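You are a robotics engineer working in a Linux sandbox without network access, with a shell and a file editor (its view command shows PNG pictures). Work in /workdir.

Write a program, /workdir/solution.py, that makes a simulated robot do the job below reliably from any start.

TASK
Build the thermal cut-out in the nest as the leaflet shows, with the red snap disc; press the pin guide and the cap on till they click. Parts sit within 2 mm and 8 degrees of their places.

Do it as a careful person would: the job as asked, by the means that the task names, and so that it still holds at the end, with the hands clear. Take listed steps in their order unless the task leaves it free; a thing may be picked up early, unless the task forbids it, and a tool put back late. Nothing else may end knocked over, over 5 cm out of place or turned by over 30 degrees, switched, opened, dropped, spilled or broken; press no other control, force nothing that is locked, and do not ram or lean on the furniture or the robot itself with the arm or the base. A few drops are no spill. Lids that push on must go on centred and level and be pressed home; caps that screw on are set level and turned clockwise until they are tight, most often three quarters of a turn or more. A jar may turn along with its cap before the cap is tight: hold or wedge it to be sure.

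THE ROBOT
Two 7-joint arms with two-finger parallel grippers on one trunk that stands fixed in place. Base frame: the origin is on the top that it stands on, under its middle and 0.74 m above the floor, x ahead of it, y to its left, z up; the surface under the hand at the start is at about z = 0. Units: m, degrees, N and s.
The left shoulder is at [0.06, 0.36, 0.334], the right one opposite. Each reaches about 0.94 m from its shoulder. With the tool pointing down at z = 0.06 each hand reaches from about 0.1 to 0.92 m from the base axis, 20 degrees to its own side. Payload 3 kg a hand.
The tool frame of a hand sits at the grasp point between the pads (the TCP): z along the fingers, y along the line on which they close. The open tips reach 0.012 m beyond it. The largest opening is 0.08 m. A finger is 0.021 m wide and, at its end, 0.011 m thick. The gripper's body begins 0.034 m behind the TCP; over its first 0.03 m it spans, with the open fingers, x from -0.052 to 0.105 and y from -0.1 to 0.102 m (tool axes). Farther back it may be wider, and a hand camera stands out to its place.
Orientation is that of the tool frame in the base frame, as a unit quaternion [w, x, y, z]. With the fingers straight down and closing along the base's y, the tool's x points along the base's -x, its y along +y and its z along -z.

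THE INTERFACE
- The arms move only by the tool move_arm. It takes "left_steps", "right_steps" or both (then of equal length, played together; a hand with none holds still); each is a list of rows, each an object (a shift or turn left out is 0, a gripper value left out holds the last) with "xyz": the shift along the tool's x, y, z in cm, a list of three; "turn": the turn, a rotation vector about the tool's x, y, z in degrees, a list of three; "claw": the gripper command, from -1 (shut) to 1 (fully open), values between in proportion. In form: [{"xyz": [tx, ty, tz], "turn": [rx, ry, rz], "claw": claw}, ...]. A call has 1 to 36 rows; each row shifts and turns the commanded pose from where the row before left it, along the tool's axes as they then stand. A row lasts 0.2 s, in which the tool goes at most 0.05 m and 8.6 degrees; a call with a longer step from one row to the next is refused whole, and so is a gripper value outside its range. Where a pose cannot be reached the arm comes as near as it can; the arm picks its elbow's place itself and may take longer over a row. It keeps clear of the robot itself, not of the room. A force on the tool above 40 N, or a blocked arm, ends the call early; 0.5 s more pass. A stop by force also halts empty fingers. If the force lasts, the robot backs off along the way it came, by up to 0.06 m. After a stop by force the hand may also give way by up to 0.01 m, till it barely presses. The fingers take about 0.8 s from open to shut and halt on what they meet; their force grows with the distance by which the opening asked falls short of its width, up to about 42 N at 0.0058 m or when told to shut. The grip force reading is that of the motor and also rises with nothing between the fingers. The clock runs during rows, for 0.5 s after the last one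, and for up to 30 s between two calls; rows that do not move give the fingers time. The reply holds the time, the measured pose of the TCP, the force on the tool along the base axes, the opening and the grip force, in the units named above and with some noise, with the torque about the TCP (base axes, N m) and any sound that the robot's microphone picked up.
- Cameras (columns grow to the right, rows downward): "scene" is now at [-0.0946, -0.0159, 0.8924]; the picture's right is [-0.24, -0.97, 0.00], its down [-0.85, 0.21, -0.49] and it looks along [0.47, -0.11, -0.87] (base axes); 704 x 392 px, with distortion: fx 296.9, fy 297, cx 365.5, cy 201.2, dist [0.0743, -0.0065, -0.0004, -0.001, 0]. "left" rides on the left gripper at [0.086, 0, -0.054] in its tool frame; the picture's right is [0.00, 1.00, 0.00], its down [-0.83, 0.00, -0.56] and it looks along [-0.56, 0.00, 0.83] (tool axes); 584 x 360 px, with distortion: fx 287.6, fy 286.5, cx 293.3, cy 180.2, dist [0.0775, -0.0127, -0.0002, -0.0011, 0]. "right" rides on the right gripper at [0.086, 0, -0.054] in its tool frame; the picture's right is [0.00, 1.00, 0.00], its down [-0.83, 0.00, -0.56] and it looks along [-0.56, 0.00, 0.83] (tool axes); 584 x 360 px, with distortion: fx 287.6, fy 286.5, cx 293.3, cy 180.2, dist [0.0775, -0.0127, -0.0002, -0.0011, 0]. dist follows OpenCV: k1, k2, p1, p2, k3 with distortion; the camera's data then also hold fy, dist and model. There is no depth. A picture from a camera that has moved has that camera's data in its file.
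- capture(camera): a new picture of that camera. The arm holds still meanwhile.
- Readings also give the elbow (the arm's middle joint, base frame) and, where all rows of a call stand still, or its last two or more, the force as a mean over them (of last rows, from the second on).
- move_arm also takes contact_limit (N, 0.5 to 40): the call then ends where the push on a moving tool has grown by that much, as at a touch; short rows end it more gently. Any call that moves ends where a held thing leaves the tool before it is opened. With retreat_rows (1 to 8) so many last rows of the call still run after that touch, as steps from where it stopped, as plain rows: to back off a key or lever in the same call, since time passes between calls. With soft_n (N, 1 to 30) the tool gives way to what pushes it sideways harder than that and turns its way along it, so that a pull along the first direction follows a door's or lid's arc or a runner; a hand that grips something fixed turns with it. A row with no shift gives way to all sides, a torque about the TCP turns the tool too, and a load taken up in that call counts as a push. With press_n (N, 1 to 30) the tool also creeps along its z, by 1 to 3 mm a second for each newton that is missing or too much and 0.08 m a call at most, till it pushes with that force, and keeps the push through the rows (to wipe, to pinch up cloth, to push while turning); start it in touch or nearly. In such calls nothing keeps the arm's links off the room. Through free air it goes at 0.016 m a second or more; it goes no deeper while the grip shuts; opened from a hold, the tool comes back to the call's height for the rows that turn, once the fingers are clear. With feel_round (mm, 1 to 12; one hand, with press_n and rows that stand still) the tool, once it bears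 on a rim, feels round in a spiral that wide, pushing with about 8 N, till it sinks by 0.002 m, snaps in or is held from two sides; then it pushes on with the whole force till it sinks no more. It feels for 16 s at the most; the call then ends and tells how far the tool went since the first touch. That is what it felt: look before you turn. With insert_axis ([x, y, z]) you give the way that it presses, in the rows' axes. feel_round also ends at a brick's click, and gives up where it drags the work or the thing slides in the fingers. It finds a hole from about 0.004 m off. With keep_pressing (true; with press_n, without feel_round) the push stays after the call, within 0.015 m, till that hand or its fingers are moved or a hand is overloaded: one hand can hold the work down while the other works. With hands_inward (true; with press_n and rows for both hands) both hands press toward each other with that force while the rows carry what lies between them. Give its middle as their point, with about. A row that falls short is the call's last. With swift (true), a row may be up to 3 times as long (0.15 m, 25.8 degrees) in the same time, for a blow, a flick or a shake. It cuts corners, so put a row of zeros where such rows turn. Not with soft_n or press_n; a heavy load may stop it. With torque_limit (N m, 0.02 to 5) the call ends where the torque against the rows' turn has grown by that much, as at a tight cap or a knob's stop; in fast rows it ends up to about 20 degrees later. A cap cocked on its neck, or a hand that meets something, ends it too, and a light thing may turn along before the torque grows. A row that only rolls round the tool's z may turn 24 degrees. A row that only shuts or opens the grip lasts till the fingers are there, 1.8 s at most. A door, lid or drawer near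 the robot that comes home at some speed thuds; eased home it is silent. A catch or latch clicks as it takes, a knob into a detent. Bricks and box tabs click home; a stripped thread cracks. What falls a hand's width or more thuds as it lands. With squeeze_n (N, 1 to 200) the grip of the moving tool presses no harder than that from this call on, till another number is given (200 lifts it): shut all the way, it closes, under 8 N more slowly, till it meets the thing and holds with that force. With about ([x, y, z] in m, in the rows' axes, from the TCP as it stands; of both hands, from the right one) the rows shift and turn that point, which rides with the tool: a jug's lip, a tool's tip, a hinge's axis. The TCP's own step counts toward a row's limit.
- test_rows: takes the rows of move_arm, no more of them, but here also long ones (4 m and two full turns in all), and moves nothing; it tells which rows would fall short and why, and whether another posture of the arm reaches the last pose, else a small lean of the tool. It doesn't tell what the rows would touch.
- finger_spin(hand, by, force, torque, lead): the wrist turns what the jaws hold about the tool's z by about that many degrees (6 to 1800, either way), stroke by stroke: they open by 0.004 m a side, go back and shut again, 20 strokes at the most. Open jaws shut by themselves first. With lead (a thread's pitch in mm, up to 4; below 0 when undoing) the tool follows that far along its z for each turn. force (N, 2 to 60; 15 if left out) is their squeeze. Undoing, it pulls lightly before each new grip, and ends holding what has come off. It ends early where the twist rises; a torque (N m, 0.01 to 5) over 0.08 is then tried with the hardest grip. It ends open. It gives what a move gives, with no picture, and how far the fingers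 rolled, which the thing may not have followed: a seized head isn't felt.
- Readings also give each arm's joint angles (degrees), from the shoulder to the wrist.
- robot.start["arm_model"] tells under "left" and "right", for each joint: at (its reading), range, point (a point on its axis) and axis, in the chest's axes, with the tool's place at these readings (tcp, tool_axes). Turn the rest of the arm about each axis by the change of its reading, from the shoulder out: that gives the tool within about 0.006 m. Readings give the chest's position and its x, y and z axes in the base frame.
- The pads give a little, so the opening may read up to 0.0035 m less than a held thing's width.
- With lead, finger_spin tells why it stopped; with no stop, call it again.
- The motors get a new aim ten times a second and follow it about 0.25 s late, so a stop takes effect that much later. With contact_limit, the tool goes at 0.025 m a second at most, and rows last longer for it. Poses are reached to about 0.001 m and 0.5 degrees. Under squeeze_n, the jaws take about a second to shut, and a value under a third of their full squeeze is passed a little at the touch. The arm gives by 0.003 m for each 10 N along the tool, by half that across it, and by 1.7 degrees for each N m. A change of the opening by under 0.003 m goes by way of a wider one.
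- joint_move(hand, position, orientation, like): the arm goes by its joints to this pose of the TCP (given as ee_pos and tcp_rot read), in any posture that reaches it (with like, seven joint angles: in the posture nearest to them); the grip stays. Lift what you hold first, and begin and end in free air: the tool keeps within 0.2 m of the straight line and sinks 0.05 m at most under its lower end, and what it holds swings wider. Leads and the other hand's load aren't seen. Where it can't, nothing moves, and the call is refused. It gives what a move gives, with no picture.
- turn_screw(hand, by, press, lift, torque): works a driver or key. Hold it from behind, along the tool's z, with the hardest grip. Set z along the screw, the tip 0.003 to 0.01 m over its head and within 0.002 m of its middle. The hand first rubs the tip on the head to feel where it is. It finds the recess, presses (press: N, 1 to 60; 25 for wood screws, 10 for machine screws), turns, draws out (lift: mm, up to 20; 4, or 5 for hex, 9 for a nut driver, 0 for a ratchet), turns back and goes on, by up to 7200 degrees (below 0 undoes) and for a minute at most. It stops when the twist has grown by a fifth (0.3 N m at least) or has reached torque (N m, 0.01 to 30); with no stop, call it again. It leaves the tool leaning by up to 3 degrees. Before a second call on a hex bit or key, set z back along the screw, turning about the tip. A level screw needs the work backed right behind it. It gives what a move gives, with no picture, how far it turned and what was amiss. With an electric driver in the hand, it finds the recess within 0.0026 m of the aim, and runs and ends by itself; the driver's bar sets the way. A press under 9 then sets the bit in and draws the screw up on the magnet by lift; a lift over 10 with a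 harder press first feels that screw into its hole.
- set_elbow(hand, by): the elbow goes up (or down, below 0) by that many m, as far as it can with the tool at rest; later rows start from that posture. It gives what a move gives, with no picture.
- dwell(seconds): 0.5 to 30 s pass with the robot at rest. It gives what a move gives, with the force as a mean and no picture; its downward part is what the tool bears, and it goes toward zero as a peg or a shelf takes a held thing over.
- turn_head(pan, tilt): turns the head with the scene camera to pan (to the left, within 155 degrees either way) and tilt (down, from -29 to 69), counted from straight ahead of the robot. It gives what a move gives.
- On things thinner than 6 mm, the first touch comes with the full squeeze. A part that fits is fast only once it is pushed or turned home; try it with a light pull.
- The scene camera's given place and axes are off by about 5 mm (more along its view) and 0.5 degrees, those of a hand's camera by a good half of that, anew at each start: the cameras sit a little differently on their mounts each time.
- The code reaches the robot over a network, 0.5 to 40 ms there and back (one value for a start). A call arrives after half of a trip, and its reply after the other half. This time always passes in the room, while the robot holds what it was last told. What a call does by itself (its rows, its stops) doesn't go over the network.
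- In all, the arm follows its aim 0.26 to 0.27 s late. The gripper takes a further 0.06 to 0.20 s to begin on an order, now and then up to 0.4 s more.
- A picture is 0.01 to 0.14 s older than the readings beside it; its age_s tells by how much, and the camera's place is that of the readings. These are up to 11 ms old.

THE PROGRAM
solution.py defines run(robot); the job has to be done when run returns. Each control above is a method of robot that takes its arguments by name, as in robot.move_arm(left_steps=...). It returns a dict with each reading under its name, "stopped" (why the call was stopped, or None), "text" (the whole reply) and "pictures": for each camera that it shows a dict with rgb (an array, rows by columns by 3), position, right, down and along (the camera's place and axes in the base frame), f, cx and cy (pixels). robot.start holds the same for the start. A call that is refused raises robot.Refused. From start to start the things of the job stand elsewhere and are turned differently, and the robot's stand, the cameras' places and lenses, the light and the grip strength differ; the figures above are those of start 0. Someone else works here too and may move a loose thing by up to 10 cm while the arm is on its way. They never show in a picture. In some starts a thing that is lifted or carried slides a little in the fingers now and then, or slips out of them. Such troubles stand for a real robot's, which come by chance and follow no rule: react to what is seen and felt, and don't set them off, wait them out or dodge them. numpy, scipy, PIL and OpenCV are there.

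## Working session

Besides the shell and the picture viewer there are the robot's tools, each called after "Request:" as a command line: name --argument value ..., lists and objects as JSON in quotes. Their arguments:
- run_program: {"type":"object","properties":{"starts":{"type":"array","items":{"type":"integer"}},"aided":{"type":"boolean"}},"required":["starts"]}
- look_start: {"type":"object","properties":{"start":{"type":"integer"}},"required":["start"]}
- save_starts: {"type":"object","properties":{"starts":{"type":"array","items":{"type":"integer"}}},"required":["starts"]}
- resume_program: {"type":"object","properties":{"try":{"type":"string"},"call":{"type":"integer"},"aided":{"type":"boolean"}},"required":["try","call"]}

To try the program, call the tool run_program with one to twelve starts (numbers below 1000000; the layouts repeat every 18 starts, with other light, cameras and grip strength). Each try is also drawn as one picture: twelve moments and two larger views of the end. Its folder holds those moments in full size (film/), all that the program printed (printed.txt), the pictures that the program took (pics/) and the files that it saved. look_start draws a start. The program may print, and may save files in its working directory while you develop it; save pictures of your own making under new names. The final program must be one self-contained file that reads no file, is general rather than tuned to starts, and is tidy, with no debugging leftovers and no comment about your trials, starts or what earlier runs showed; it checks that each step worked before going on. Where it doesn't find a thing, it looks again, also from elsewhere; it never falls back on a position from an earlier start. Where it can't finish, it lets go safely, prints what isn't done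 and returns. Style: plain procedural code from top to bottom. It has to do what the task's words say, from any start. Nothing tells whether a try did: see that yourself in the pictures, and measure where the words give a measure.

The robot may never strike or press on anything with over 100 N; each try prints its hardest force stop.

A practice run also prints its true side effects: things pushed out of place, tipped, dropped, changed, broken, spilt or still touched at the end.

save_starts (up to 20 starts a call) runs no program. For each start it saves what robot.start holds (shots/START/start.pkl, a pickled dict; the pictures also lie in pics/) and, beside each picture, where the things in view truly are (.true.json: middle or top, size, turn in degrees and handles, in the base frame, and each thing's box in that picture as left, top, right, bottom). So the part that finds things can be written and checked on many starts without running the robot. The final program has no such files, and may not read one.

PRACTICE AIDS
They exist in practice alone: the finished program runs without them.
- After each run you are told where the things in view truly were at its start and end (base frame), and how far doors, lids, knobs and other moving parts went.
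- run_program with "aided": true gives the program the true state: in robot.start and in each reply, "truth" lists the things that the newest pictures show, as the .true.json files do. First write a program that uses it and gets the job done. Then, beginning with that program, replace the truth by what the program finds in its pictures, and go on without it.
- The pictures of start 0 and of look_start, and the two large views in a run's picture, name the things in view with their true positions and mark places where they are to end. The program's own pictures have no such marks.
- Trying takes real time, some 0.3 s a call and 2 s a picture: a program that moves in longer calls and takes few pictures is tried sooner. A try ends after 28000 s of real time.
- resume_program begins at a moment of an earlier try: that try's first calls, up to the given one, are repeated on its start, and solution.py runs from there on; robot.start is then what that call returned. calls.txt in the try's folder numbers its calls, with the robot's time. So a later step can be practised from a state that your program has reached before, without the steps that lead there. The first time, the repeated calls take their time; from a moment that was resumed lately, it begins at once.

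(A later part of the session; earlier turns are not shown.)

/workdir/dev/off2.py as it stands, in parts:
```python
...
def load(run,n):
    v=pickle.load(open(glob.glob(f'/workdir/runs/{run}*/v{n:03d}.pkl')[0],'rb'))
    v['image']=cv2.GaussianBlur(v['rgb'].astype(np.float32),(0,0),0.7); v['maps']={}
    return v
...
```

Request:
run_program --starts '[324,325,326,327,328,329,330,331,332,333,334,335]'

```text
start 324: the program ran to its end; ended at 463 s after 397 calls; force stops 0; side effects: none; picture: runs/055_start324/film.png
truly, at the start (base frame, m): ceramic body middle [0.28, 0.079, 0.012], turned -107.0 degrees; terminal block middle [0.367, -0.186, 0.007], turned 148.0 degrees; terminal block middle [0.184, -0.17, 0.007], turned -118.0 degrees; contact bridge middle [0.222, -0.082, 0.007], turned -82.0 degrees; red snap disc middle [0.43, -0.005, 0.004], turned 122.0 degrees; pin guide middle [0.431, -0.342, 0.006], turned 84.0 degrees; sensing cap middle [0.448, -0.07, 0.006], turned 169.0 degrees; blue snap disc middle [0.42, -0.18, 0.004], turned 90.0 degrees; leaflet middle [0.622, -0.176, 0.133], turned -88.0 degrees; thumb nut middle [0.44, 0.26, 0.008], turned 90.0 degrees; brass spacer middle [0.44, 0.33, 0.006], turned -90.0 degrees; thumb nut middle [0.38, 0.26, 0.008], turned 90.0 degrees; ceramic stand-off middle [0.44, 0.395, 0.01], turned -90.0 degrees; brass spacer middle [0.38, 0.33, 0.006], turned -90.0 degrees; cartridge heater middle [0.308, 0.258, 0.03], turned -90.0 degrees; dial thermometer middle [0.308, 0.32, 0.041], turned -90.0 degrees
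truly, at the end (base frame, m): ceramic body middle [0.301, -0.14, 0.028], turned -90.0 degrees; terminal block middle [0.3, -0.118, 0.029], turned 90.0 degrees; terminal block middle [0.3, -0.162, 0.029], turned -90.0 degrees; pin guide middle [0.301, -0.14, 0.04], turned 90.0 degrees; sensing cap middle [0.301, -0.14, 0.048], turned 83.0 degrees; dial thermometer middle [0.308, 0.32, 0.041], turned -90.0 degrees; cartridge heater middle [0.308, 0.382, 0.03], turned -90.0 degrees; ceramic stand-off middle [0.38, 0.395, 0.01], turned -90.0 degrees; sample switch middle [0.252, 0.386, 0.022], turned -90.0 degrees; ceramic stand-off middle [0.44, 0.395, 0.01], turned -90.0 degrees; finger guard middle [0.44, 0.57, 0.036], turned -90.0 degrees; sample switch middle [0.252, 0.342, 0.022], turned -90.0 degrees; brass spacer middle [0.38, 0.33, 0.006], turned -90.0 degrees; cartridge heater middle [0.308, 0.258, 0.03], turned -90.0 degrees; brass spacer middle [0.44, 0.33, 0.006], turned -90.0 degrees; sample switch middle [0.252, 0.298, 0.022], turned -90.0 degrees
The cut-out is built.

start 325: the program ran to its end; ended at 907 s after 1561 calls; force stops 0; side effects: none; picture: runs/055_start325/film.png
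truly, at the start (base frame, m): ceramic body middle [0.163, 0.058, 0.012], turned 32.0 degrees; terminal block middle [0.19, -0.29, 0.007], turned 15.0 degrees; terminal block middle [0.354, -0.091, 0.007], turned 28.0 degrees; contact bridge middle [0.035, -0.132, 0.007], turned 171.0 degrees; red snap disc middle [0.262, 0.148, 0.004], turned -115.0 degrees; pin guide middle [0.352, 0.097, 0.006], turned 46.0 degrees; sensing cap middle [0.268, -0.107, 0.006], turned -77.0 degrees; leaflet middle [0.549, 0.001, 0.133], turned -94.0 degrees; thumb nut middle [0.39, 0.41, 0.008], turned 90.0 degrees; brass spacer middle [0.39, 0.48, 0.006], turned -90.0 degrees; thumb nut middle [0.33, 0.41, 0.008], turned 90.0 degrees; blue snap disc middle [0.37, -0.03, 0.004], turned 90.0 degrees; ceramic stand-off middle [0.39, 0.545, 0.01], turned -90.0 degrees; brass spacer middle [0.33, 0.48, 0.006], turned -90.0 degrees
truly, at the end (base frame, m): ceramic body middle [0.249, 0.009, 0.028], turned 90.0 degrees; terminal block middle [0.249, -0.012, 0.029], turned -90.0 degrees; terminal block middle [0.249, 0.031, 0.029], turned 90.0 degrees; contact bridge middle [-0.034, -0.079, 0.007], turned 175.0 degrees; red snap disc middle [0.262, 0.148, 0.004], turned -115.0 degrees; pin guide middle [0.352, 0.097, 0.006], turned 46.0 degrees; sensing cap middle [0.268, -0.107, 0.006], turned -77.0 degrees; dial thermometer middle [0.258, 0.47, 0.041], turned -90.0 degrees; thumb nut middle [0.33, 0.41, 0.008], turned 90.0 degrees; thumb nut middle [0.39, 0.41, 0.008], turned 90.0 degrees; brass spacer middle [0.33, 0.48, 0.006], turned -90.0 degrees; brass spacer middle [0.39, 0.48, 0.006], turned -90.0 degrees; ceramic stand-off middle [0.33, 0.545, 0.01], turned -90.0 degrees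; ceramic stand-off middle [0.39, 0.545, 0.01], turned -90.0 degrees; finger guard middle [0.39, 0.72, 0.036], turned -90.0 degrees
Not done: no bridge was found within reach. Still to be fitted: bridge, guide, disc, cap.

start 326: the program ran to its end; ended at 426 s after 363 calls; force stops 0; side effects: none; picture: runs/055_start326/film.png
truly, at the start (base frame, m): ceramic body middle [0.164, 0.045, 0.012], turned 0.0 degrees; terminal block middle [0.348, -0.129, 0.007], turned 21.0 degrees; terminal block middle [0.419, -0.055, 0.007], turned -55.0 degrees; contact bridge middle [0.455, -0.112, 0.007], turned -20.0 degrees; red snap disc middle [0.346, 0.174, 0.004], turned 21.0 degrees; pin guide middle [0.178, 0.127, 0.006], turned -85.0 degrees; sensing cap middle [0.415, -0.167, 0.006], turned -8.0 degrees; leaflet middle [0.62, 0.094, 0.133], turned -91.0 degrees; thumb nut middle [0.44, 0.46, 0.008], turned 90.0 degrees; thumb nut middle [0.38, 0.46, 0.008], turned 90.0 degrees; brass spacer middle [0.44, 0.53, 0.006], turned -90.0 degrees; cartridge heater middle [0.308, 0.458, 0.03], turned -90.0 degrees; brass spacer middle [0.38, 0.53, 0.006], turned -90.0 degrees; dial thermometer middle [0.308, 0.52, 0.041], turned -90.0 degrees; blue snap disc middle [0.42, 0.02, 0.004], turned 90.0 degrees; ceramic stand-off middle [0.44, 0.595, 0.01], turned -90.0 degrees
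truly, at the end (base frame, m): ceramic body middle [0.301, 0.061, 0.028], turned -90.0 degrees; terminal block middle [0.301, 0.083, 0.029], turned 90.0 degrees; terminal block middle [0.3, 0.039, 0.029], turned -90.0 degrees; pin guide middle [0.301, 0.061, 0.04], turned -90.0 degrees; sensing cap middle [0.301, 0.061, 0.048], turned 23.0 degrees; dial thermometer middle [0.308, 0.52, 0.041], turned -90.0 degrees; cartridge heater middle [0.308, 0.458, 0.03], turned -90.0 degrees; thumb nut middle [0.38, 0.46, 0.008], turned 90.0 degrees; thumb nut middle [0.44, 0.46, 0.008], turned 90.0 degrees; cartridge heater middle [0.308, 0.582, 0.03], turned -90.0 degrees; brass spacer middle [0.38, 0.53, 0.006], turned -90.0 degrees; brass spacer middle [0.44, 0.53, 0.006], turned -90.0 degrees; ceramic stand-off middle [0.38, 0.595, 0.01], turned -90.0 degrees; ceramic stand-off middle [0.44, 0.595, 0.01], turned -90.0 degrees
The cut-out is built.

start 327: the program ran to its end; ended at 487 s after 406 calls; force stops 0; side effects: none; picture: runs/055_start327/film.png
truly, at the start (base frame, m): ceramic body middle [0.273, 0.215, 0.012], turned 73.0 degrees; terminal block middle [0.259, -0.253, 0.007], turned 21.0 degrees; terminal block middle [0.356, -0.186, 0.007], turned -3.0 degrees; contact bridge middle [0.139, 0.024, 0.007], turned 7.0 degrees; red snap disc middle [0.204, 0.058, 0.004], turned -144.0 degrees; pin guide middle [0.241, -0.028, 0.006], turned 133.0 degrees; sensing cap middle [0.376, -0.073, 0.006], turned 37.0 degrees; leaflet middle [0.589, 0.025, 0.133], turned -91.0 degrees; thumb nut middle [0.44, 0.46, 0.008], turned 90.0 degrees; thumb nut middle [0.38, 0.46, 0.008], turned 90.0 degrees; blue snap disc middle [0.42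, 0.02, 0.004], turned 90.0 degrees; brass spacer middle [0.44, 0.53, 0.006], turned -90.0 degrees; cartridge heater middle [0.308, 0.458, 0.03], turned -90.0 degrees; dial thermometer middle [0.308, 0.52, 0.041], turned -90.0 degrees; brass spacer middle [0.38, 0.53, 0.006], turned -90.0 degrees; ceramic stand-off middle [0.44, 0.595, 0.01], turned -90.0 degrees
truly, at the end (base frame, m): ceramic body middle [0.301, 0.061, 0.028], turned 90.0 degrees; terminal block middle [0.301, 0.083, 0.029], turned 90.0 degrees; red snap disc middle [0.301, 0.06, 0.046], turned -175.0 degrees; pin guide middle [0.301, 0.061, 0.04], turned 90.0 degrees; sensing cap middle [0.301, 0.061, 0.048], turned 32.0 degrees; dial thermometer middle [0.308, 0.52, 0.041], turned -90.0 degrees; cartridge heater middle [0.308, 0.458, 0.03], turned -90.0 degrees; thumb nut middle [0.38, 0.46, 0.008], turned 90.0 degrees; thumb nut middle [0.44, 0.46, 0.008], turned 90.0 degrees; cartridge heater middle [0.308, 0.582, 0.03], turned -90.0 degrees; brass spacer middle [0.38, 0.53, 0.006], turned -90.0 degrees; brass spacer middle [0.44, 0.53, 0.006], turned -90.0 degrees; ceramic stand-off middle [0.38, 0.595, 0.01], turned -90.0 degrees; ceramic stand-off middle [0.44, 0.595, 0.01], turned -90.0 degrees
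The cut-out is built.

start 328: the program ran to its end; ended at 510 s after 423 calls; force stops 0; side effects: none; picture: runs/055_start328/film.png
truly, at the start (base frame, m): ceramic body middle [0.182, 0.261, 0.012], turned -23.0 degrees; terminal block middle [0.43, 0.05, 0.007], turned 126.0 degrees; terminal block middle [0.231, -0.231, 0.007], turned -28.0 degrees; contact bridge middle [0.164, -0.192, 0.007], turned 74.0 degrees; red snap disc middle [0.227, -0.17, 0.004], turned -132.0 degrees; pin guide middle [0.155, -0.078, 0.006], turned 148.0 degrees; sensing cap middle [0.366, -0.122, 0.006], turned -152.0 degrees; leaflet middle [0.572, -0.008, 0.133], turned -93.0 degrees; blue snap disc middle [0.37, -0.03, 0.004], turned 90.0 degrees; thumb nut middle [0.39, 0.41, 0.008], turned 90.0 degrees; thumb nut middle [0.33, 0.41, 0.008], turned 90.0 degrees; cartridge heater middle [0.258, 0.408, 0.03], turned -90.0 degrees
truly, at the end (base frame, m): ceramic body middle [0.251, 0.011, 0.028], turned -90.0 degrees; terminal block middle [0.25, 0.033, 0.029], turned 90.0 degrees; terminal block middle [0.251, -0.011, 0.029], turned -90.0 degrees; red snap disc middle [0.251, 0.011, 0.046], turned -132.0 degrees; pin guide middle [0.251, 0.011, 0.04], turned -90.0 degrees; sensing cap middle [0.251, 0.011, 0.048], turned -179.0 degrees; thumb nut middle [0.39, 0.41, 0.008], turned 90.0 degrees; thumb nut middle [0.33, 0.41, 0.008], turned 90.0 degrees; brass spacer middle [0.39, 0.48, 0.006], turned -90.0 degrees; brass spacer middle [0.33, 0.48, 0.006], turned -90.0 degrees; ceramic stand-off middle [0.39, 0.545, 0.01], turned -90.0 degrees; ceramic stand-off middle [0.33, 0.545, 0.01], turned -90.0 degrees; finger guard middle [0.39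, 0.72, 0.036], turned -90.0 degrees
The cut-out is built.

start 329: the program ran to its end; ended at 445 s after 355 calls; force stops 0; side effects: none; picture: runs/055_start329/film.png
truly, at the start (base frame, m): ceramic body middle [0.284, 0.243, 0.012], turned 154.0 degrees; terminal block middle [0.317, -0.06, 0.007], turned 34.0 degrees; terminal block middle [0.383, -0.166, 0.007], turned 153.0 degrees; contact bridge middle [0.267, 0.125, 0.007], turned -108.0 degrees; red snap disc middle [0.181, 0.059, 0.004], turned -180.0 degrees; pin guide middle [0.104, -0.055, 0.006], turned 17.0 degrees; sensing cap middle [0.268, -0.131, 0.006], turned -44.0 degrees; leaflet middle [0.555, 0.083, 0.133], turned -88.0 degrees; thumb nut middle [0.39, 0.41, 0.008], turned 90.0 degrees; thumb nut middle [0.33, 0.41, 0.008], turned 90.0 degrees; brass spacer middle [0.39, 0.48, 0.006], turned -90.0 degrees; cartridge heater middle [0.258, 0.408, 0.03], turned -90.0 degrees; blue snap disc middle [0.37, -0.03, 0.004], turned 90.0 degrees; brass spacer middle [0.33, 0.48, 0.006], turned -90.0 degrees; dial thermometer middle [0.258, 0.47, 0.041], turned -90.0 degrees; ceramic stand-off middle [0.39, 0.545, 0.01], turned -90.0 degrees
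truly, at the end (base frame, m): ceramic body middle [0.25, 0.01, 0.028], turned 90.0 degrees; terminal block middle [0.25, 0.032, 0.029], turned 90.0 degrees; red snap disc middle [0.25, 0.01, 0.046], turned 121.0 degrees; pin guide middle [0.25, 0.01, 0.04], turned -90.0 degrees; sensing cap middle [0.25, 0.01, 0.048], turned -45.0 degrees; thumb nut middle [0.39, 0.41, 0.008], turned 90.0 degrees; thumb nut middle [0.33, 0.41, 0.008], turned 90.0 degrees; brass spacer middle [0.39, 0.48, 0.006], turned -90.0 degrees; brass spacer middle [0.33, 0.48, 0.006], turned -90.0 degrees; ceramic stand-off middle [0.39, 0.545, 0.01], turned -90.0 degrees; ceramic stand-off middle [0.33, 0.545, 0.01], turned -90.0 degrees; finger guard middle [0.39, 0.72, 0.036], turned -90.0 degrees
The cut-out is built.

start 330: the program ran to its end; ended at 702 s after 621 calls; force stops 0; side effects: none; picture: runs/055_start330/film.png
truly, at the start (base frame, m): ceramic body middle [0.222, 0.144, 0.012], turned -29.0 degrees; terminal block middle [0.345, 0.041, 0.007], turned -150.0 degrees; terminal block middle [0.231, -0.199, 0.007], turned -44.0 degrees; contact bridge middle [0.287, -0.289, 0.007], turned -121.0 degrees; red snap disc middle [0.419, -0.148, 0.004], turned 4.0 degrees; pin guide middle [0.209, -0.071, 0.006], turned 165.0 degrees; sensing cap middle [0.191, -0.145, 0.006], turned -95.0 degrees; leaflet middle [0.564, 0.024, 0.133], turned -89.0 degrees; blue snap disc middle [0.42, -0.08, 0.004], turned 90.0 degrees
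truly, at the end (base frame, m): ceramic body middle [0.3, -0.04, 0.028], turned -90.0 degrees; terminal block middle [0.299, -0.019, 0.029], turned 90.0 degrees; pin guide middle [0.3, -0.04, 0.04], turned -90.0 degrees; sensing cap middle [0.3, -0.04, 0.048], turned -65.0 degrees; dial thermometer middle [0.308, 0.42, 0.041], turned -90.0 degrees; cartridge heater middle [0.308, 0.358, 0.03], turned -90.0 degrees; cartridge heater middle [0.308, 0.482, 0.03], turned -90.0 degrees; brass spacer middle [0.38, 0.43, 0.006], turned -90.0 degrees; thumb nut middle [0.38, 0.36, 0.008], turned 90.0 degrees; sample switch middle [0.252, 0.398, 0.022], turned -90.0 degrees; ceramic stand-off middle [0.38, 0.495, 0.01], turned -90.0 degrees; sample switch middle [0.252, 0.354, 0.022], turned -90.0 degrees; brass spacer middle [0.44, 0.43, 0.006], turned -90.0 degrees; thumb nut middle [0.44, 0.36, 0.008], turned 90.0 degrees; ceramic stand-off middle [0.44, 0.495, 0.01], turned -90.0 degrees; finger guard middle [0.44, 0.67, 0.036], turned -90.0 degrees
The cut-out is built.

start 331: the program ran to its end; ended at 577 s after 465 calls; force stops 0; side effects: none; picture: runs/055_start331/film.png
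truly, at the start (base frame, m): ceramic body middle [0.198, 0.177, 0.012], turned 178.0 degrees; red snap disc middle [0.203, 0.052, 0.004], turned -28.0 degrees; pin guide middle [0.445, -0.07, 0.006], turned -57.0 degrees; sensing cap middle [0.365, -0.079, 0.006], turned 18.0 degrees; leaflet middle [0.634, -0.025, 0.133], turned -90.0 degrees; thumb nut middle [0.44, 0.46, 0.008], turned 90.0 degrees; blue snap disc middle [0.42, 0.02, 0.004], turned 90.0 degrees; thumb nut middle [0.38, 0.46, 0.008], turned 90.0 degrees; cartridge heater middle [0.308, 0.458, 0.03], turned -90.0 degrees; brass spacer middle [0.44, 0.53, 0.006], turned -90.0 degrees; dial thermometer middle [0.308, 0.52, 0.041], turned -90.0 degrees; brass spacer middle [0.38, 0.53, 0.006], turned -90.0 degrees; sample switch middle [0.252, 0.454, 0.022], turned -90.0 degrees; ceramic stand-off middle [0.44, 0.595, 0.01], turned -90.0 degrees; sample switch middle [0.252, 0.498, 0.022], turned -90.0 degrees; ceramic stand-off middle [0.38, 0.595, 0.01], turned -90.0 degrees
truly, at the end (base frame, m): ceramic body middle [0.301, 0.061, 0.028], turned 90.0 degrees; pin guide middle [0.301, 0.061, 0.04], turned 90.0 degrees; sensing cap middle [0.301, 0.061, 0.048], turned 48.0 degrees; dial thermometer middle [0.308, 0.52, 0.041], turned -90.0 degrees; cartridge heater middle [0.308, 0.458, 0.03], turned -90.0 degrees; thumb nut middle [0.38, 0.46, 0.008], turned 90.0 degrees; thumb nut middle [0.44, 0.46, 0.008], turned 90.0 degrees; cartridge heater middle [0.308, 0.582, 0.03], turned -90.0 degrees; brass spacer middle [0.38, 0.53, 0.006], turned -90.0 degrees; brass spacer middle [0.44, 0.53, 0.006], turned -90.0 degrees; ceramic stand-off middle [0.38, 0.595, 0.01], turned -90.0 degrees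; sample switch middle [0.252, 0.586, 0.022], turned -90.0 degrees; ceramic stand-off middle [0.44, 0.595, 0.01], turned -90.0 degrees
The cut-out is built.

start 332: the program ran to its end; ended at 722 s after 601 calls; force stops 0; side effects: none; picture: runs/055_start332/film.png
truly, at the start (base frame, m): ceramic body middle [0.067, 0.121, 0.012], turned -4.0 degrees; terminal block middle [0.069, -0.244, 0.007], turned -82.0 degrees; terminal block middle [0.318, -0.263, 0.007], turned 98.0 degrees; contact bridge middle [0.269, -0.083, 0.007], turned -173.0 degrees; red snap disc middle [0.346, 0.045, 0.004], turned 153.0 degrees; pin guide middle [0.096, -0.099, 0.006], turned 28.0 degrees; sensing cap middle [0.176, 0.121, 0.006], turned 13.0 degrees; leaflet middle [0.502, 0.009, 0.133], turned -88.0 degrees; thumb nut middle [0.34, 0.41, 0.008], turned 90.0 degrees; blue snap disc middle [0.32, -0.03, 0.004], turned 90.0 degrees
truly, at the end (base frame, m): ceramic body middle [0.201, 0.01, 0.028], turned -90.0 degrees; terminal block middle [0.201, -0.012, 0.029], turned -90.0 degrees; terminal block middle [0.201, 0.032, 0.029], turned 90.0 degrees; red snap disc middle [0.2, 0.01, 0.046], turned 33.0 degrees; pin guide middle [0.201, 0.01, 0.04], turned -90.0 degrees; sensing cap middle [0.201, 0.01, 0.048], turned -16.0 degrees; thumb nut middle [0.34, 0.41, 0.008], turned 90.0 degrees; thumb nut middle [0.28, 0.41, 0.008], turned 90.0 degrees; brass spacer middle [0.34, 0.48, 0.006], turned -90.0 degrees; brass spacer middle [0.28, 0.48, 0.006], turned -90.0 degrees; ceramic stand-off middle [0.34, 0.545, 0.01], turned -90.0 degrees; ceramic stand-off middle [0.28, 0.545, 0.01], turned -90.0 degrees; leaflet middle [0.524, 0.72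, 0.133], turned -90.0 degrees; finger guard middle [0.34, 0.72, 0.036], turned -90.0 degrees
The body has slipped from the fingers.
The cut-out is built.

start 333: the program ran to its end; ended at 540 s after 461 calls; force stops 0; side effects: none; picture: runs/055_start333/film.png
truly, at the start (base frame, m): ceramic body middle [0.347, 0.204, 0.012], turned 96.0 degrees; terminal block middle [0.319, 0.089, 0.007], turned -97.0 degrees; terminal block middle [0.245, 0.008, 0.007], turned -139.0 degrees; red snap disc middle [0.206, -0.087, 0.004], turned -11.0 degrees; pin guide middle [0.472, 0.009, 0.006], turned 147.0 degrees; sensing cap middle [0.281, -0.184, 0.006], turned 60.0 degrees; leaflet middle [0.623, -0.062, 0.133], turned -91.0 degrees; thumb nut middle [0.44, 0.36, 0.008], turned 90.0 degrees; thumb nut middle [0.38, 0.36, 0.008], turned 90.0 degrees; cartridge heater middle [0.308, 0.358, 0.03], turned -90.0 degrees; dial thermometer middle [0.308, 0.42, 0.041], turned -90.0 degrees; ceramic stand-off middle [0.44, 0.495, 0.01], turned -90.0 degrees; blue snap disc middle [0.42, -0.08, 0.004], turned 90.0 degrees
truly, at the end (base frame, m): ceramic body middle [0.3, -0.04, 0.028], turned 90.0 degrees; terminal block middle [0.3, -0.018, 0.029], turned 90.0 degrees; pin guide middle [0.3, -0.04, 0.04], turned 90.0 degrees; sensing cap middle [0.3, -0.04, 0.048], turned 60.0 degrees; dial thermometer middle [0.308, 0.42, 0.041], turned -90.0 degrees; cartridge heater middle [0.308, 0.482, 0.03], turned -90.0 degrees; cartridge heater middle [0.308, 0.358, 0.03], turned -90.0 degrees; thumb nut middle [0.38, 0.36, 0.008], turned 90.0 degrees; ceramic stand-off middle [0.38, 0.495, 0.01], turned -90.0 degrees; sample switch middle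 [0.252, 0.354, 0.022], turned -90.0 degrees; thumb nut middle [0.44, 0.36, 0.008], turned 90.0 degrees; ceramic stand-off middle [0.44, 0.495, 0.01], turned -90.0 degrees; finger guard middle [0.44, 0.67, 0.036], turned -90.0 degrees; leaflet middle [0.623, 0.67, 0.133], turned -90.0 degrees
The cut-out is built.

start 334: the program ran to its end; ended at 574 s after 491 calls; force stops 0; side effects: none; picture: runs/055_start334/film.png
truly, at the start (base frame, m): ceramic body middle [0.302, 0.176, 0.012], turned -90.0 degrees; terminal block middle [0.327, -0.091, 0.007], turned 77.0 degrees; terminal block middle [0.155, -0.127, 0.007], turned 5.0 degrees; contact bridge middle [0.212, -0.317, 0.007], turned 174.0 degrees; red snap disc middle [0.18, -0.016, 0.004], turned -112.0 degrees; pin guide middle [0.186, -0.189, 0.006], turned 3.0 degrees; sensing cap middle [0.333, -0.19, 0.006], turned 105.0 degrees; leaflet middle [0.533, -0.168, 0.133], turned -89.0 degrees; blue snap disc middle [0.37, -0.13, 0.004], turned 90.0 degrees; thumb nut middle [0.39, 0.31, 0.008], turned 90.0 degrees; thumb nut middle [0.33, 0.31, 0.008], turned 90.0 degrees; cartridge heater middle [0.258, 0.308, 0.03], turned -90.0 degrees; brass spacer middle [0.39, 0.38, 0.006], turned -90.0 degrees; dial thermometer middle [0.258, 0.37, 0.041], turned -90.0 degrees; brass spacer middle [0.33, 0.38, 0.006], turned -90.0 degrees; sample switch middle [0.202, 0.304, 0.022], turned -90.0 degrees
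truly, at the end (base frame, m): ceramic body middle [0.251, -0.091, 0.028], turned -90.0 degrees; terminal block middle [0.251, -0.069, 0.029], turned 90.0 degrees; pin guide middle [0.251, -0.091, 0.04], turned -90.0 degrees; sensing cap middle [0.251, -0.091, 0.048], turned 74.0 degrees; dial thermometer middle [0.258, 0.37, 0.041], turned -90.0 degrees; ceramic stand-off middle [0.39, 0.445, 0.01], turned -90.0 degrees; ceramic stand-off middle [0.33, 0.445, 0.01], turned -90.0 degrees; brass spacer middle [0.39, 0.38, 0.006], turned -90.0 degrees; brass spacer middle [0.33, 0.38, 0.006], turned -90.0 degrees; cartridge heater middle [0.258, 0.308, 0.03], turned -90.0 degrees; thumb nut middle [0.39, 0.31, 0.008], turned 90.0 degrees; thumb nut middle [0.33, 0.31, 0.008], turned 90.0 degrees; sample switch middle [0.202, 0.348, 0.022], turned -90.0 degrees; finger guard middle [0.39, 0.62, 0.036], turned -90.0 degrees; sample switch middle [0.202, 0.304, 0.022], turned -90.0 degrees; leaflet middle [0.574, 0.62, 0.133], turned -90.0 degrees
The cut-out is built.

start 335: the program ran to its end; ended at 445 s after 370 calls; force stops 0; side effects: none; picture: runs/055_start335/film.png
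truly, at the start (base frame, m): ceramic body middle [0.253, 0.257, 0.012], turned -92.0 degrees; terminal block middle [0.23, -0.097, 0.007], turned -17.0 degrees; terminal block middle [0.311, -0.028, 0.007], turned 61.0 degrees; contact bridge middle [0.352, 0.378, 0.007], turned -76.0 degrees; red snap disc middle [0.194, -0.031, 0.004], turned -12.0 degrees; pin guide middle [0.332, 0.192, 0.006], turned -51.0 degrees; sensing cap middle [0.243, -0.189, 0.006], turned 78.0 degrees; leaflet middle [0.584, 0.119, 0.133], turned -90.0 degrees; blue snap disc middle [0.37, 0.07, 0.004], turned 90.0 degrees; thumb nut middle [0.39, 0.51, 0.008], turned 90.0 degrees; thumb nut middle [0.33, 0.51, 0.008], turned 90.0 degrees
truly, at the end (base frame, m): ceramic body middle [0.251, 0.111, 0.028], turned -90.0 degrees; terminal block middle [0.251, 0.133, 0.029], turned 90.0 degrees; red snap disc middle [0.25, 0.111, 0.046], turned -12.0 degrees; pin guide middle [0.251, 0.111, 0.04], turned 90.0 degrees; sensing cap middle [0.251, 0.111, 0.048], turned 108.0 degrees; dial thermometer middle [0.258, 0.57, 0.041], turned -90.0 degrees; thumb nut middle [0.39, 0.51, 0.008], turned 90.0 degrees; thumb nut middle [0.33, 0.51, 0.008], turned 90.0 degrees; brass spacer middle [0.39, 0.58, 0.006], turned -90.0 degrees; brass spacer middle [0.33, 0.58, 0.006], turned -90.0 degrees; cartridge heater middle [0.258, 0.632, 0.03], turned -90.0 degrees; ceramic stand-off middle [0.39, 0.645, 0.01], turned -90.0 degrees; ceramic stand-off middle [0.33, 0.645, 0.01], turned -90.0 degrees
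The cut-out is built.
```

```bash
cd /workdir; python3 dev/sum.py 055 170 | grep -vE "set down|plan aside" ; grep -vE "settled|  test" runs/055_start325/log.txt | cut -c1-200 | awk -F'[][ ]' '$2>=200' | head -40
```

```text
== 055_start324 [397 463s 440w] end | lowers 10 placed 7 plans 9 failed tests 0
   [141] held terminal opening 11.00 sag 4.00 0.57
   [320] placed guide [ 300.29 -141.69 34. 89.79 0. ] [-2.46 0.11 0. 0. 0. 0.1 ] 0.71
== 055_start325 [1561 897s 1127w] end | lowers 11 placed 3 plans 6 failed tests 1013
   [320] hover bridge [ 37.56 -128.43 0. -10.91 0. ] [ 2.11 3.89 0. 0. 0. -2.5 ] 0.01
   [339] found again bridge [-31.14 -79.09 0. -5.04 0. ] 0.56
   [630] no plan bridge 1
   [939] no plan bridge 1
   [1263] no plan bridge 1
   [1561] no plan bridge 1
   [1561] UNFINISHED no bridge was found within reach
== 055_start326 [363 426s 434w] end | lowers 10 placed 7 plans 7 failed tests 0
== 055_start327 [406 488s 441w] end | lowers 15 placed 7 plans 7 failed tests 1
   [404] placed cap [300.31 61.4 42. -0.36 0. ] [-0.01 1.55 0. 0. 0. -0. ] 0.74
== 055_start328 [423 510s 469w] end | lowers 7 placed 7 plans 10 failed tests 5
== 055_start329 [355 445s 435w] end | lowers 9 placed 7 plans 7 failed tests 1
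   [188] placed terminal [249.62 -12.89 22. -90.21 0. ] [ 1.72 0.07 0. 0. 0. -0.3 ] 0.49
== 055_start330 [621 702s 581w] end | lowers 22 placed 7 plans 11 failed tests 30
   [158] hover terminal [ 231.43 -202.56 0. -39.39 0. ] [ 2.81 -1.73 0. 0. 0. 5. ] 0.01
   [196] RECOVER terminal [ 230.63 -199.36] 4 [ 255.62 -275.63 11.77 -60.13 22.74] [ 0.33 -0.19 -0.92] 0.42
   [250] RECOVER terminal [ 280. -179.71] 4 [ 262.49 -176.39 0.13 2.87 0.65] [-0.01 0.01 1. ] 0.56
   [568] placed disc [299.04 -38.96 42. 89.66 0. ] [ 1.93 0.75 0. 0. 0. -0. ] 0.78
== 055_start331 [465 577s 491w] end | lowers 10 placed 7 plans 10 failed tests 0
   [222] held terminal opening 10.80 sag 1.50 0.59
   [280] placed bridge [301.11 60.87 28. 91.5 0. ] [ 0.22 -1.68 0. 0. 0. 2.35] 0.67
   [338] held guide opening 35.30 sag 4.50 0.48
== 055_start332 [601 722s 576w] end | lowers 19 placed 7 plans 10 failed tests 35
   [108] LOST body [ 66.9 120.74 0. -3.95 0. ] [ 85.2 105. 57.8 163.67 0. ]
   [127] RECOVER body [ 76.05 112.87] 4 [ 68.99 124. 0.39 -4.18 1.06] [-0. 0.02 1. ] 0.67
   [130] unfold right [ 86.93 119.51 133.55 13.06 0. ] [0. 0.]
== 055_start333 [461 540s 501w] end | lowers 12 placed 7 plans 10 failed tests 0
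   [227] found again terminal [241.49 92.67 0. 84.8 0. ] 0.58
== 055_start334 [491 574s 522w] end | lowers 12 placed 7 plans 11 failed tests 29
   [296] hover guide [ 182.96 -191.32 0. 6.99 0. ] [-3.82 -2.04 0. 0. 0. 3.71] 0.02
   [304] found again guide [ 165.51 -244.1 0. -3.95 0. ] 0.68
   [349] RECOVER guide [320. 30.04] 4 [ 319.45 30.17 0.2 -107.82 0.41] [ 0.01 -0. 1. ] 0.71
   [397] placed guide [250.63 -90.93 34. -90.26 0. ] [ 1.58 0.58 0. 0. 0. -0.19] 0.72
== 055_start335 [370 445s 428w] end | lowers 12 placed 7 plans 7 failed tests 5
   [368] placed cap [250.28 111.28 42. 30.35 0. ] [ 0.61 1.59 0. 0. 0. -0. ] 0.80
[203 250s 348w] placed terminal [250.31  32.38  22.    89.74   0.  ] [0.45 0.48 0.   0.   0.   0.1 ] 0.63
[207 256s 350w] untwist right [-81.8, 0.0, 137.4, 117.3, -0.3, 62.9, 55.9]
[208 257s 350w] joint move right [-81.8, 0.3, 137.4, 117.5, -0.4, 62.6, 55.9]
[209 262s 351w]    now [52.5, -19.1, 2.1, 128.9, 0.8, 70.1, 54.4]
[211 264s 352w] joint move right [27.4, -55.1, -31.7, 153.6, -25.7, 78.3, 13.6]
[212 266s 353w]    now [-15.9, -46.6, 4.0, 155.1, 3.1, 71.4, -14.2]
[216 266s 357w] plan aside terminal left [ 192.67 -289.8    15.41 -166.12   12.  ] to [160.   -89.77   0.    13.88   0.  ] cost 6.58
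[222 276s 361w]    seen terminal [ 189.06 -290.54    0.     14.3     0.  ] moved 1.13 score 0.68 0.68
[227 280s 364w] hover terminal [ 188.97 -290.43    0.     15.01    0.  ] [-0.06  0.13  0.    0.    0.    0.72] 0.68
[233 287s 366w] gripped terminal opening 11.40 [ 0.05  0.03  0.52 -0.17  0.05 -0.1 ]
[236 293s 368w] set down terminal [ 0.6  -0.44  0.3  -0.26 -0.29 -0.18]
[240 295s 370w] plan terminal left [173.11 -86.53  14.1   13.88   0.  ] cost 1.42
[245 303s 373w]    seen terminal [160.58 -89.27   0.    14.53   0.  ] moved 0.76 score 0.74 0.74
[245 303s 374w]    seen cap [ 268.19 -106.78    0.     -0.      0.  ] moved 0.26 score 0.67 0.67
[250 307s 376w] hover terminal [161.08 -89.43   0.    14.31   0.  ] [ 0.44 -0.27  0.    0.    0.   -0.21] 0.72
[259 317s 379w] gripped terminal opening 10.80 [ 0.26  0.06  0.9   0.16 -0.33 -0.28]
[264 323s 382w] held terminal opening 10.80 sag 0.00 0.58
[264 323s 382w] carrier [-0.63 -0.32  0.    0.    0.    0.17]
[272 331s 386w] lowered [0. 0.] [ -0.69   0.74 -11.9    0.01   0.33   0.04] [0.6, -0.5, -0.6]
[275 333s 387w] held terminal opening 10.80 sag 0.00 0.59
[283 341s 390w] lowered [0. 0.] [ -0.49  -0.36 -11.6   -0.32   0.16  -0.29] [0.4, 0.1, 1.4]
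[286 342s 392w] held terminal opening 10.80 sag 0.00 0.59
[291 347s 394w] lowered [0.2 0. ] [ -0.19   0.63 -12.3   -0.32  -0.16  -0.13] [0.5, -0.5, 0.9]
[294 349s 396w] held terminal opening 10.80 sag 0.50 0.60
[298 356s 398w] lowered [0.2 0. ] [-0.92 -0.54 -0.09  0.25 -0.24 -0.05] [-0.2, -0.8, 0.6]
[299 357s 399w] drawn [-1.72 -1.24 -0.59  0.25 -0.24 -0.05] [-0.7, -0.3, 0.2]
[304 362s 401w] placed terminal [248.8  -12.41  22.   -90.2    0.  ] [ 0.77 -1.49  0.    0.    0.   -0.24] 0.68
[310 364s 403w] plan bridge left [  34.79 -131.9    19.1   156.62    0.  ] cost 1.84
[315 370s 406w]    seen bridge [  34.91 -131.97    0.     -8.41    0.  ] moved 0.13 score 0.86 0.86
[320 374s 408w] hover bridge [  37.56 -128.43    0.    -10.91    0.  ] [ 2.11  3.89  0.    0.    0.   -2.5 ] 0.01
[325 387s 412w] untwist left [-46.0, 2.7, 102.5, 117.8, -3.4, 63.2, 58.1]
[326 388s 412w] joint move left [-46.0, 3.1, 102.6, 118.0, -3.7, 62.9, 58.3]
[327 392s 413w]    now [52.7, -19.1, 2.1, 128.9, 0.5, 70.0, 54.4]
[329 394s 414w] joint move left [27.5, -56.6, -32.0, 154.1, -26.3, 79.3, 13.7]
[330 396s 414w]    now [-15.6, -46.8, 3.8, 155.3, 2.8, 71.2, -14.1]
[334 400s 416w] plan bridge left [  34.91 -131.97   19.1   171.59    0.  ] cost 0.85
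[339 406s 419w]    seen bridge [  37.85 -126.09    0.     -1.41    0.  ] moved 6.57 score 0.01 0.00
[339 406s 421w]    found again bridge [-31.14 -79.09   0.    -5.04   0.  ] 0.56
[344 420s 425w] untwist left [-33.5, 15.0, 93.4, 117.1, -16.2, 64.9, 67.1]
[345 420s 425w] joint move left [-35.4, 9.8, 93.6, 117.4, -10.5, 63.7, 63.1]
```

```bash
cd /workdir && awk -F'[][ ]' '$2>=345 && $2<=640' runs/055_start325/log.txt | grep "test" | sed -E 's/^\[[0-9]+ [0-9]+s [0-9]+w\] +//' | sed -E 's/ +/ /g' | awk '{k=$2" "$0; print}' | cut -c1-260 | awk 'NR%9==1'; cat dev/fk.py; python3 - <<'E'
import pickle,glob
s=pickle.load(open(sorted(glob.glob('/workdir/shots/*/start.pkl'))[0],'rb'))
import pprint; pprint.pprint(s['arm_model']['right'],width=200)
E
```

```text
test left [-30.7 -81.56 18.41 99.96 12. ] row 4, 5 (row 4: the arm would meet the robot's body; short by 0.028 m and 14.0 degrees; no clear posture reaches the last pose from here; it does with the tool turned by [17.0, 24.0, 4.0] degrees about the base axes)
test left [ -33.52 -85.61 20.15 -110.04 35. ] row 4, 5 (row 4: the arm would meet the other arm; short by 0.082 m and 0.0 degrees; another posture of the arm reaches the last pose)
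test left [-28.59 -84.57 19.98 114.96 30. ] row 7, 8, 9 (row 7: the arm would meet the other arm; short by 0.001 m and 6.0 degrees; another posture of the arm reaches the last pose)
test left [-30.09 -85.05 19.98 99.96 30. ] row 6, 7 (row 6: the arm would meet the other arm; short by 0.182 m and 0.0 degrees; another posture of the arm reaches the last pose)
test left [-29.94 -85.92 20.15 -80.04 35. ] row 3, 4, 5 (row 3: the arm would meet the other arm; short by 0.0 m and 14.0 degrees; another posture of the arm reaches the last pose)
test left [-31.67 -85.11 19.98 84.96 30. ] row 6, 7, 8 (row 6: the arm would meet the other arm; short by 0.0 m and 31.0 degrees; another posture of the arm reaches the last pose)
test left [-26.68 -84.41 20.15 -50.04 35. ] row 4, 5, 6 (row 4: the arm would meet the other arm; short by 0.0 m and 23.0 degrees; another posture of the arm reaches the last pose)
test right [-33.07 -80.7 18.41 39.96 12. ] row 2, 3 (row 2: the arm would meet the robot's body; short by 0.255 m and 20.0 degrees; another posture of the arm reaches the last pose)
test right [-32.58 -81.15 18.41 54.96 12. ] row 2, 3 (row 2: the arm would meet the robot's body; short by 0.245 m and 26.0 degrees; another posture of the arm reaches the last pose)
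test right [-32. -81.45 18.41 69.96 12. ] row 2, 3, 4 (row 2: the arm would meet the robot's body; short by 0.049 m and 7.0 degrees; another posture of the arm reaches the last pose)
test right [-31.36 -81.59 18.41 84.96 12. ] row 4, 5, 6 (row 4: joint 2, 4 at its end (1 is at the shoulder); short by 0.021 m and 0.0 degrees; another posture of the arm reaches the last pose)
test right [-30.7 -81.56 18.41 99.96 12. ] row 5, 6 (row 5: joint 2, 4 at its end (1 is at the shoulder); short by 0.255 m and 0.0 degrees; another posture of the arm reaches the last pose)
test right [-34.61 -82. 19.46 39.96 22. ] row 4, 5 (row 4: joint 2, 4 at its end (1 is at the shoulder); short by 0.38 m and 0.0 degrees; another posture of the arm reaches the last pose)
test right [-31.55 -79.43 19.46 39.96 22. ] row 4, 5, 6 (row 4: joint 2, 4 at its end (1 is at the shoulder); short by 0.217 m and 0.0 degrees; another posture of the arm reaches the last pose)
test right [-33.74 -82.8 19.46 54.96 22. ] row 4, 5, 6 (row 4: joint 2, 4 at its end (1 is at the shoulder); short by 0.202 m and 0.0 degrees; another posture of the arm reaches the last pose)
test right [ -37.43 -82.02 20.15 -155.04 35. ] row 7, 8, 9 (row 7: joint 2, 4 at its end (1 is at the shoulder); short by 0.254 m and 0.0 degrees; another posture of the arm reaches the last pose)
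test right [-38.45 -85.21 19.46 39.96 22. ] row 4, 5 (row 4: joint 2, 4 at its end (1 is at the shoulder); short by 0.331 m and 0.0 degrees; another posture of the arm reaches the last pose)
test right [-38.47 -82.5 20.09 24.96 33. ] row 3, 4, 5 (row 3: the arm would meet the robot's body; short by 0.245 m and 0.0 degrees; another posture of the arm reaches the last pose)
test left [-28.54 -82.8 19.46 124.96 22. ] row 5 (row 5: the arm would meet the robot's body; short by 0.051 m and 0.0 degrees; no clear posture reaches the last pose from here; it does with the tool turned by [12.0, 9.0, 0.0] degrees about the base axes)
test right [-33.2 -80.53 18.41 34.96 12. ] row 3, 4, 5 (row 3: the arm would meet the robot's body; short by 0.186 m and 0.0 degrees; another posture of the arm reaches the last pose)
test right [-32.92 -80.86 18.41 44.96 12. ] row 2, 3 (row 2: the arm would meet the robot's body; short by 0.252 m and 22.0 degrees; another posture of the arm reaches the last pose)
test right [-32.76 -81.01 18.41 49.96 12. ] row 2, 3 (row 2: the arm would meet the robot's body; short by 0.249 m and 24.0 degrees; another posture of the arm reaches the last pose)
test right [-32.4 -81.26 18.41 59.96 12. ] row 2, 3 (row 2: the arm would meet the robot's body; short by 0.239 m and 28.0 degrees; another posture of the arm reaches the last pose)
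test right [-32.2 -81.37 18.41 64.96 12. ] row 2, 3 (row 2: the arm would meet the robot's body; short by 0.232 m and 29.0 degrees; another posture of the arm reaches the last pose)
test right [-31.79 -81.52 18.41 74.96 12. ] row 4 (row 4: the arm would meet the robot's body; short by 0.189 m and 0.0 degrees; another posture of the arm reaches the last pose)
test right [ -34.73 -81.15 19.29 -150.04 20. ] row 7, 8, 9 (row 7: joint 2, 4 at its end (1 is at the shoulder); short by 0.191 m and 0.0 degrees; another posture of the arm reaches the last pose)
test right [-31.14 -81.6 18.41 89.96 12. ] row 2, 3, 4 (row 2: the arm would meet the robot's body; short by 0.101 m and 18.0 degrees; another posture of the arm reaches the last pose)
test right [-30.49 -81.52 18.41 104.96 12. ] row 2, 3, 4 (row 2: the arm would meet the robot's body; short by 0.078 m and 16.0 degrees; another posture of the arm reaches the last pose)
test right [-30.92 -81.59 18.41 94.96 12. ] row 2, 3, 4 (row 2: the arm would meet the robot's body; short by 0.096 m and 18.0 degrees; another posture of the arm reaches the last pose)
test right [-34.85 -81.68 19.46 34.96 22. ] row 1, 2, 3 (row 1: joint 2, 4 at its end (1 is at the shoulder); short by 0.16 m and 11.0 degrees; another posture of the arm reaches the last pose)
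import pickle,numpy as np,re,glob,sys
from scipy.spatial.transform import Rotation as R
M=pickle.load(open('/workdir/shots/8/start.pkl','rb'))['arm_model']
def fk(hand,q):
    m=M[hand]; T=np.eye(4); pts=[]
    for a,p,ax,v in zip(m['at'],m['point'],m['axis'],q):
        S=np.eye(4); S[:3,:3]=R.from_rotvec(np.array(ax)*np.radians(v-a)).as_matrix(); S[:3,3]=p-S[:3,:3]@p
        T=T@S; pts.append(T[:3,:3]@p+T[:3,3])
    pts.append(T[:3,:3]@m['tcp']+T[:3,3])
    return 1000*(np.array(pts)+[0,0,0.334])
if __name__=='__main__':
  np.set_printoptions(precision=0,suppress=True,linewidth=200)
  for f in sum((sorted(glob.glob(f'/workdir/runs/{r}*/log.txt')) for r in sys.argv[1:]),[]):
    L=open(f).read().split('\n')
    for a,b in zip(L,L[1:]):
        m=re.match(r'\[\d+ (\d+)s.*joint move (\w+) (\[.*\])',a); n=re.match(r'\[\d+ (\d+)s.*now (\[.*\])',b)
        if m and n:
            q0,q1=np.array(eval(m[3])),np.array(eval(n[2]))
            P=np.array([fk(m[2],q0+(q1-q0)*s) for s in np.linspace(0,1,21)])
            print(f[14:26],m[2][0],q0,q1[:3],'dt',int(n[1])-int(m[1]),'sink',(min(P[0,-1,2],P[-1,-1,2])-P[:,-1,2].min()).round(),'max x',P[:,:,0].max().round())
{'at': [0.89, -18.03, 1.36, 147.03, 0.54, 51.0, 1.83],
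 'axis': [[0.0, 0.0, 1.0], [-0.0156, 0.9999, 0.0], [-0.3095, -0.0048, 0.9509], [-0.0382, 0.9992, -0.0073], [0.7767, 0.025, -0.6294], [-0.0322, 0.9995, 0.0], [-0.0001, 0.0, -1.0]],
 'point': [[0.06, -0.36, 0.0], [0.06, -0.36, 0.0], [-0.0378, -0.3615, 0.3005], [0.0406, -0.3583, 0.326], [0.3907, -0.3463, 0.1485], [0.3907, -0.3463, 0.1485], [0.4787, -0.3434, 0.0415]],
 'range': [[-164.0, 164.0], [-99.0, 99.0], [-164.0, 164.0], [6.0, 174.0], [-164.0, 164.0], [-33.0, 179.0], [-209.0, 119.0]],
 'slides': [False, False, False, False, False, False, False],
 'tcp': [0.4786, -0.3434, -0.0585],
 'tool_axes': [[-1.0, -0.0004, 0.0001], [-0.0004, 1.0, 0.0], [-0.0001, 0.0, -1.0]]}
```

```bash
cd /workdir && awk -F'[][ ]' '$2>=140 && $2<=262' runs/055_start330/log.txt | grep -vE "settled|  test" | cut -c1-200; ls dev/*.json dev/*.pkl 2>/dev/null; cat dev/t41.py
```

```text
[144 197s 323w] placed body [299.43 -39.19  16.   -90.22   0.  ] [ 0.14 -0.63  0.    0.    0.    0.36] 0.68
[148 200s 324w] plan terminal left [ 238.98 -208.29   14.1   -45.15    0.  ] cost 0.99
[153 206s 327w]    seen bridge [ 286.9  -288.84    0.     58.4     0.  ] moved 1.06 score 0.84 0.84
[153 206s 327w]    seen terminal [ 230.63 -199.36    0.    -44.39    0.  ] moved 1.33 score 0.70 0.70
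[158 210s 329w] hover terminal [ 231.43 -202.56    0.    -39.39    0.  ] [ 2.81 -1.73  0.    0.    0.    5.  ] 0.01
[160 210s 330w] plan terminal left [ 240.28 -208.8    14.1   135.61    0.  ] cost 1.19
[165 218s 333w]    seen cap [ 190.97 -144.94    0.     -0.      0.  ] moved 0.56 score 0.56 0.56
[165 218s 334w]    seen terminal [ 225.01 -193.03    0.    130.87    0.  ] moved 8.46 score 0.01 0.00
[196 234s 360w] RECOVER terminal [ 230.63 -199.36] 4 [ 255.62 -275.63   11.77  -60.13   22.74] [ 0.33 -0.19 -0.92] 0.42
[214 234s 372w] plan aside terminal left [ 251.2  -273.7    15.31  -15.13   12.  ] to [ 280.   -179.71    0.     29.87    0.  ] cost 33.44
[226 259s 377w] gripped terminal opening 11.40 [ 0.05  0.1   0.1  -0.47  0.01 -0.29]
[230 268s 381w] set down terminal [ 1.49  1.79 -0.74  0.05 -0.08 -0.41]
[250 293s 400w] RECOVER terminal [ 280.   -179.71] 4 [ 262.49 -176.39    0.13    2.87    0.65] [-0.01  0.01  1.  ] 0.56
[252 293s 401w] plan terminal left [ 275.97 -175.71   14.1  -177.13    0.  ] cost 1.21
[257 308s 405w]    seen terminal [ 262.86 -176.52    0.      0.8     0.  ] moved 0.40 score 0.59 0.59
[257 308s 405w]    seen bridge [ 286.88 -288.87    0.     57.82    0.  ] moved 0.04 score 0.74 0.74
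[257 308s 405w]    seen cap [ 190.94 -144.93    0.     -0.      0.  ] moved 0.03 score 0.63 0.63
[257 308s 406w]    seen guide [209.57 -71.05   0.   -14.94   0.  ] moved 1.02 score 0.64 0.34
[262 315s 411w] hover terminal [ 262.83 -176.59    0.      1.49    0.  ] [-0.03 -0.07  0.    0.    0.    0.69] 0.68
import sys,time; sys.path.insert(0,'dev')
import off2
from t15 import *
for n in range(18):
  loose,nest,leaf=layout(n)
  built=[{'kind':'nest','pose':nest}]
  world.update(loose=loose,built=built,leaflet=leaf,clutter=np.zeros((0,2)),failed=[],sighted=HANDS)
  out=[]
  for kind in ORDER:
    ths=[t for t in world['loose'] if t['kind']==kind]
    res=[(grip_options(t,t['pose']),t) for t in ths]
    res.sort(key=lambda r:r[0][0]['cost'] if r[0] else 99)
    O,t=res[0]
    if not O:
        S=side_grips(t,range(0,360,15)) or side_grips(t,range(5,360,5))
        out.append(kind[:4]+' '+' '.join('%s%.0f/%.0f c%.1f'%(o['hand'][0],*pp(t['pose']@o['grip'])[3:],o['cost']) for o in S[:2]))
    world['loose']=without(world['loose'],t); built.append({'kind':kind,'pose':carrier_of(kind)['pose']@free_seats(kind)[0]})
  if out: print(n,' | '.join(out),flush=True)
```

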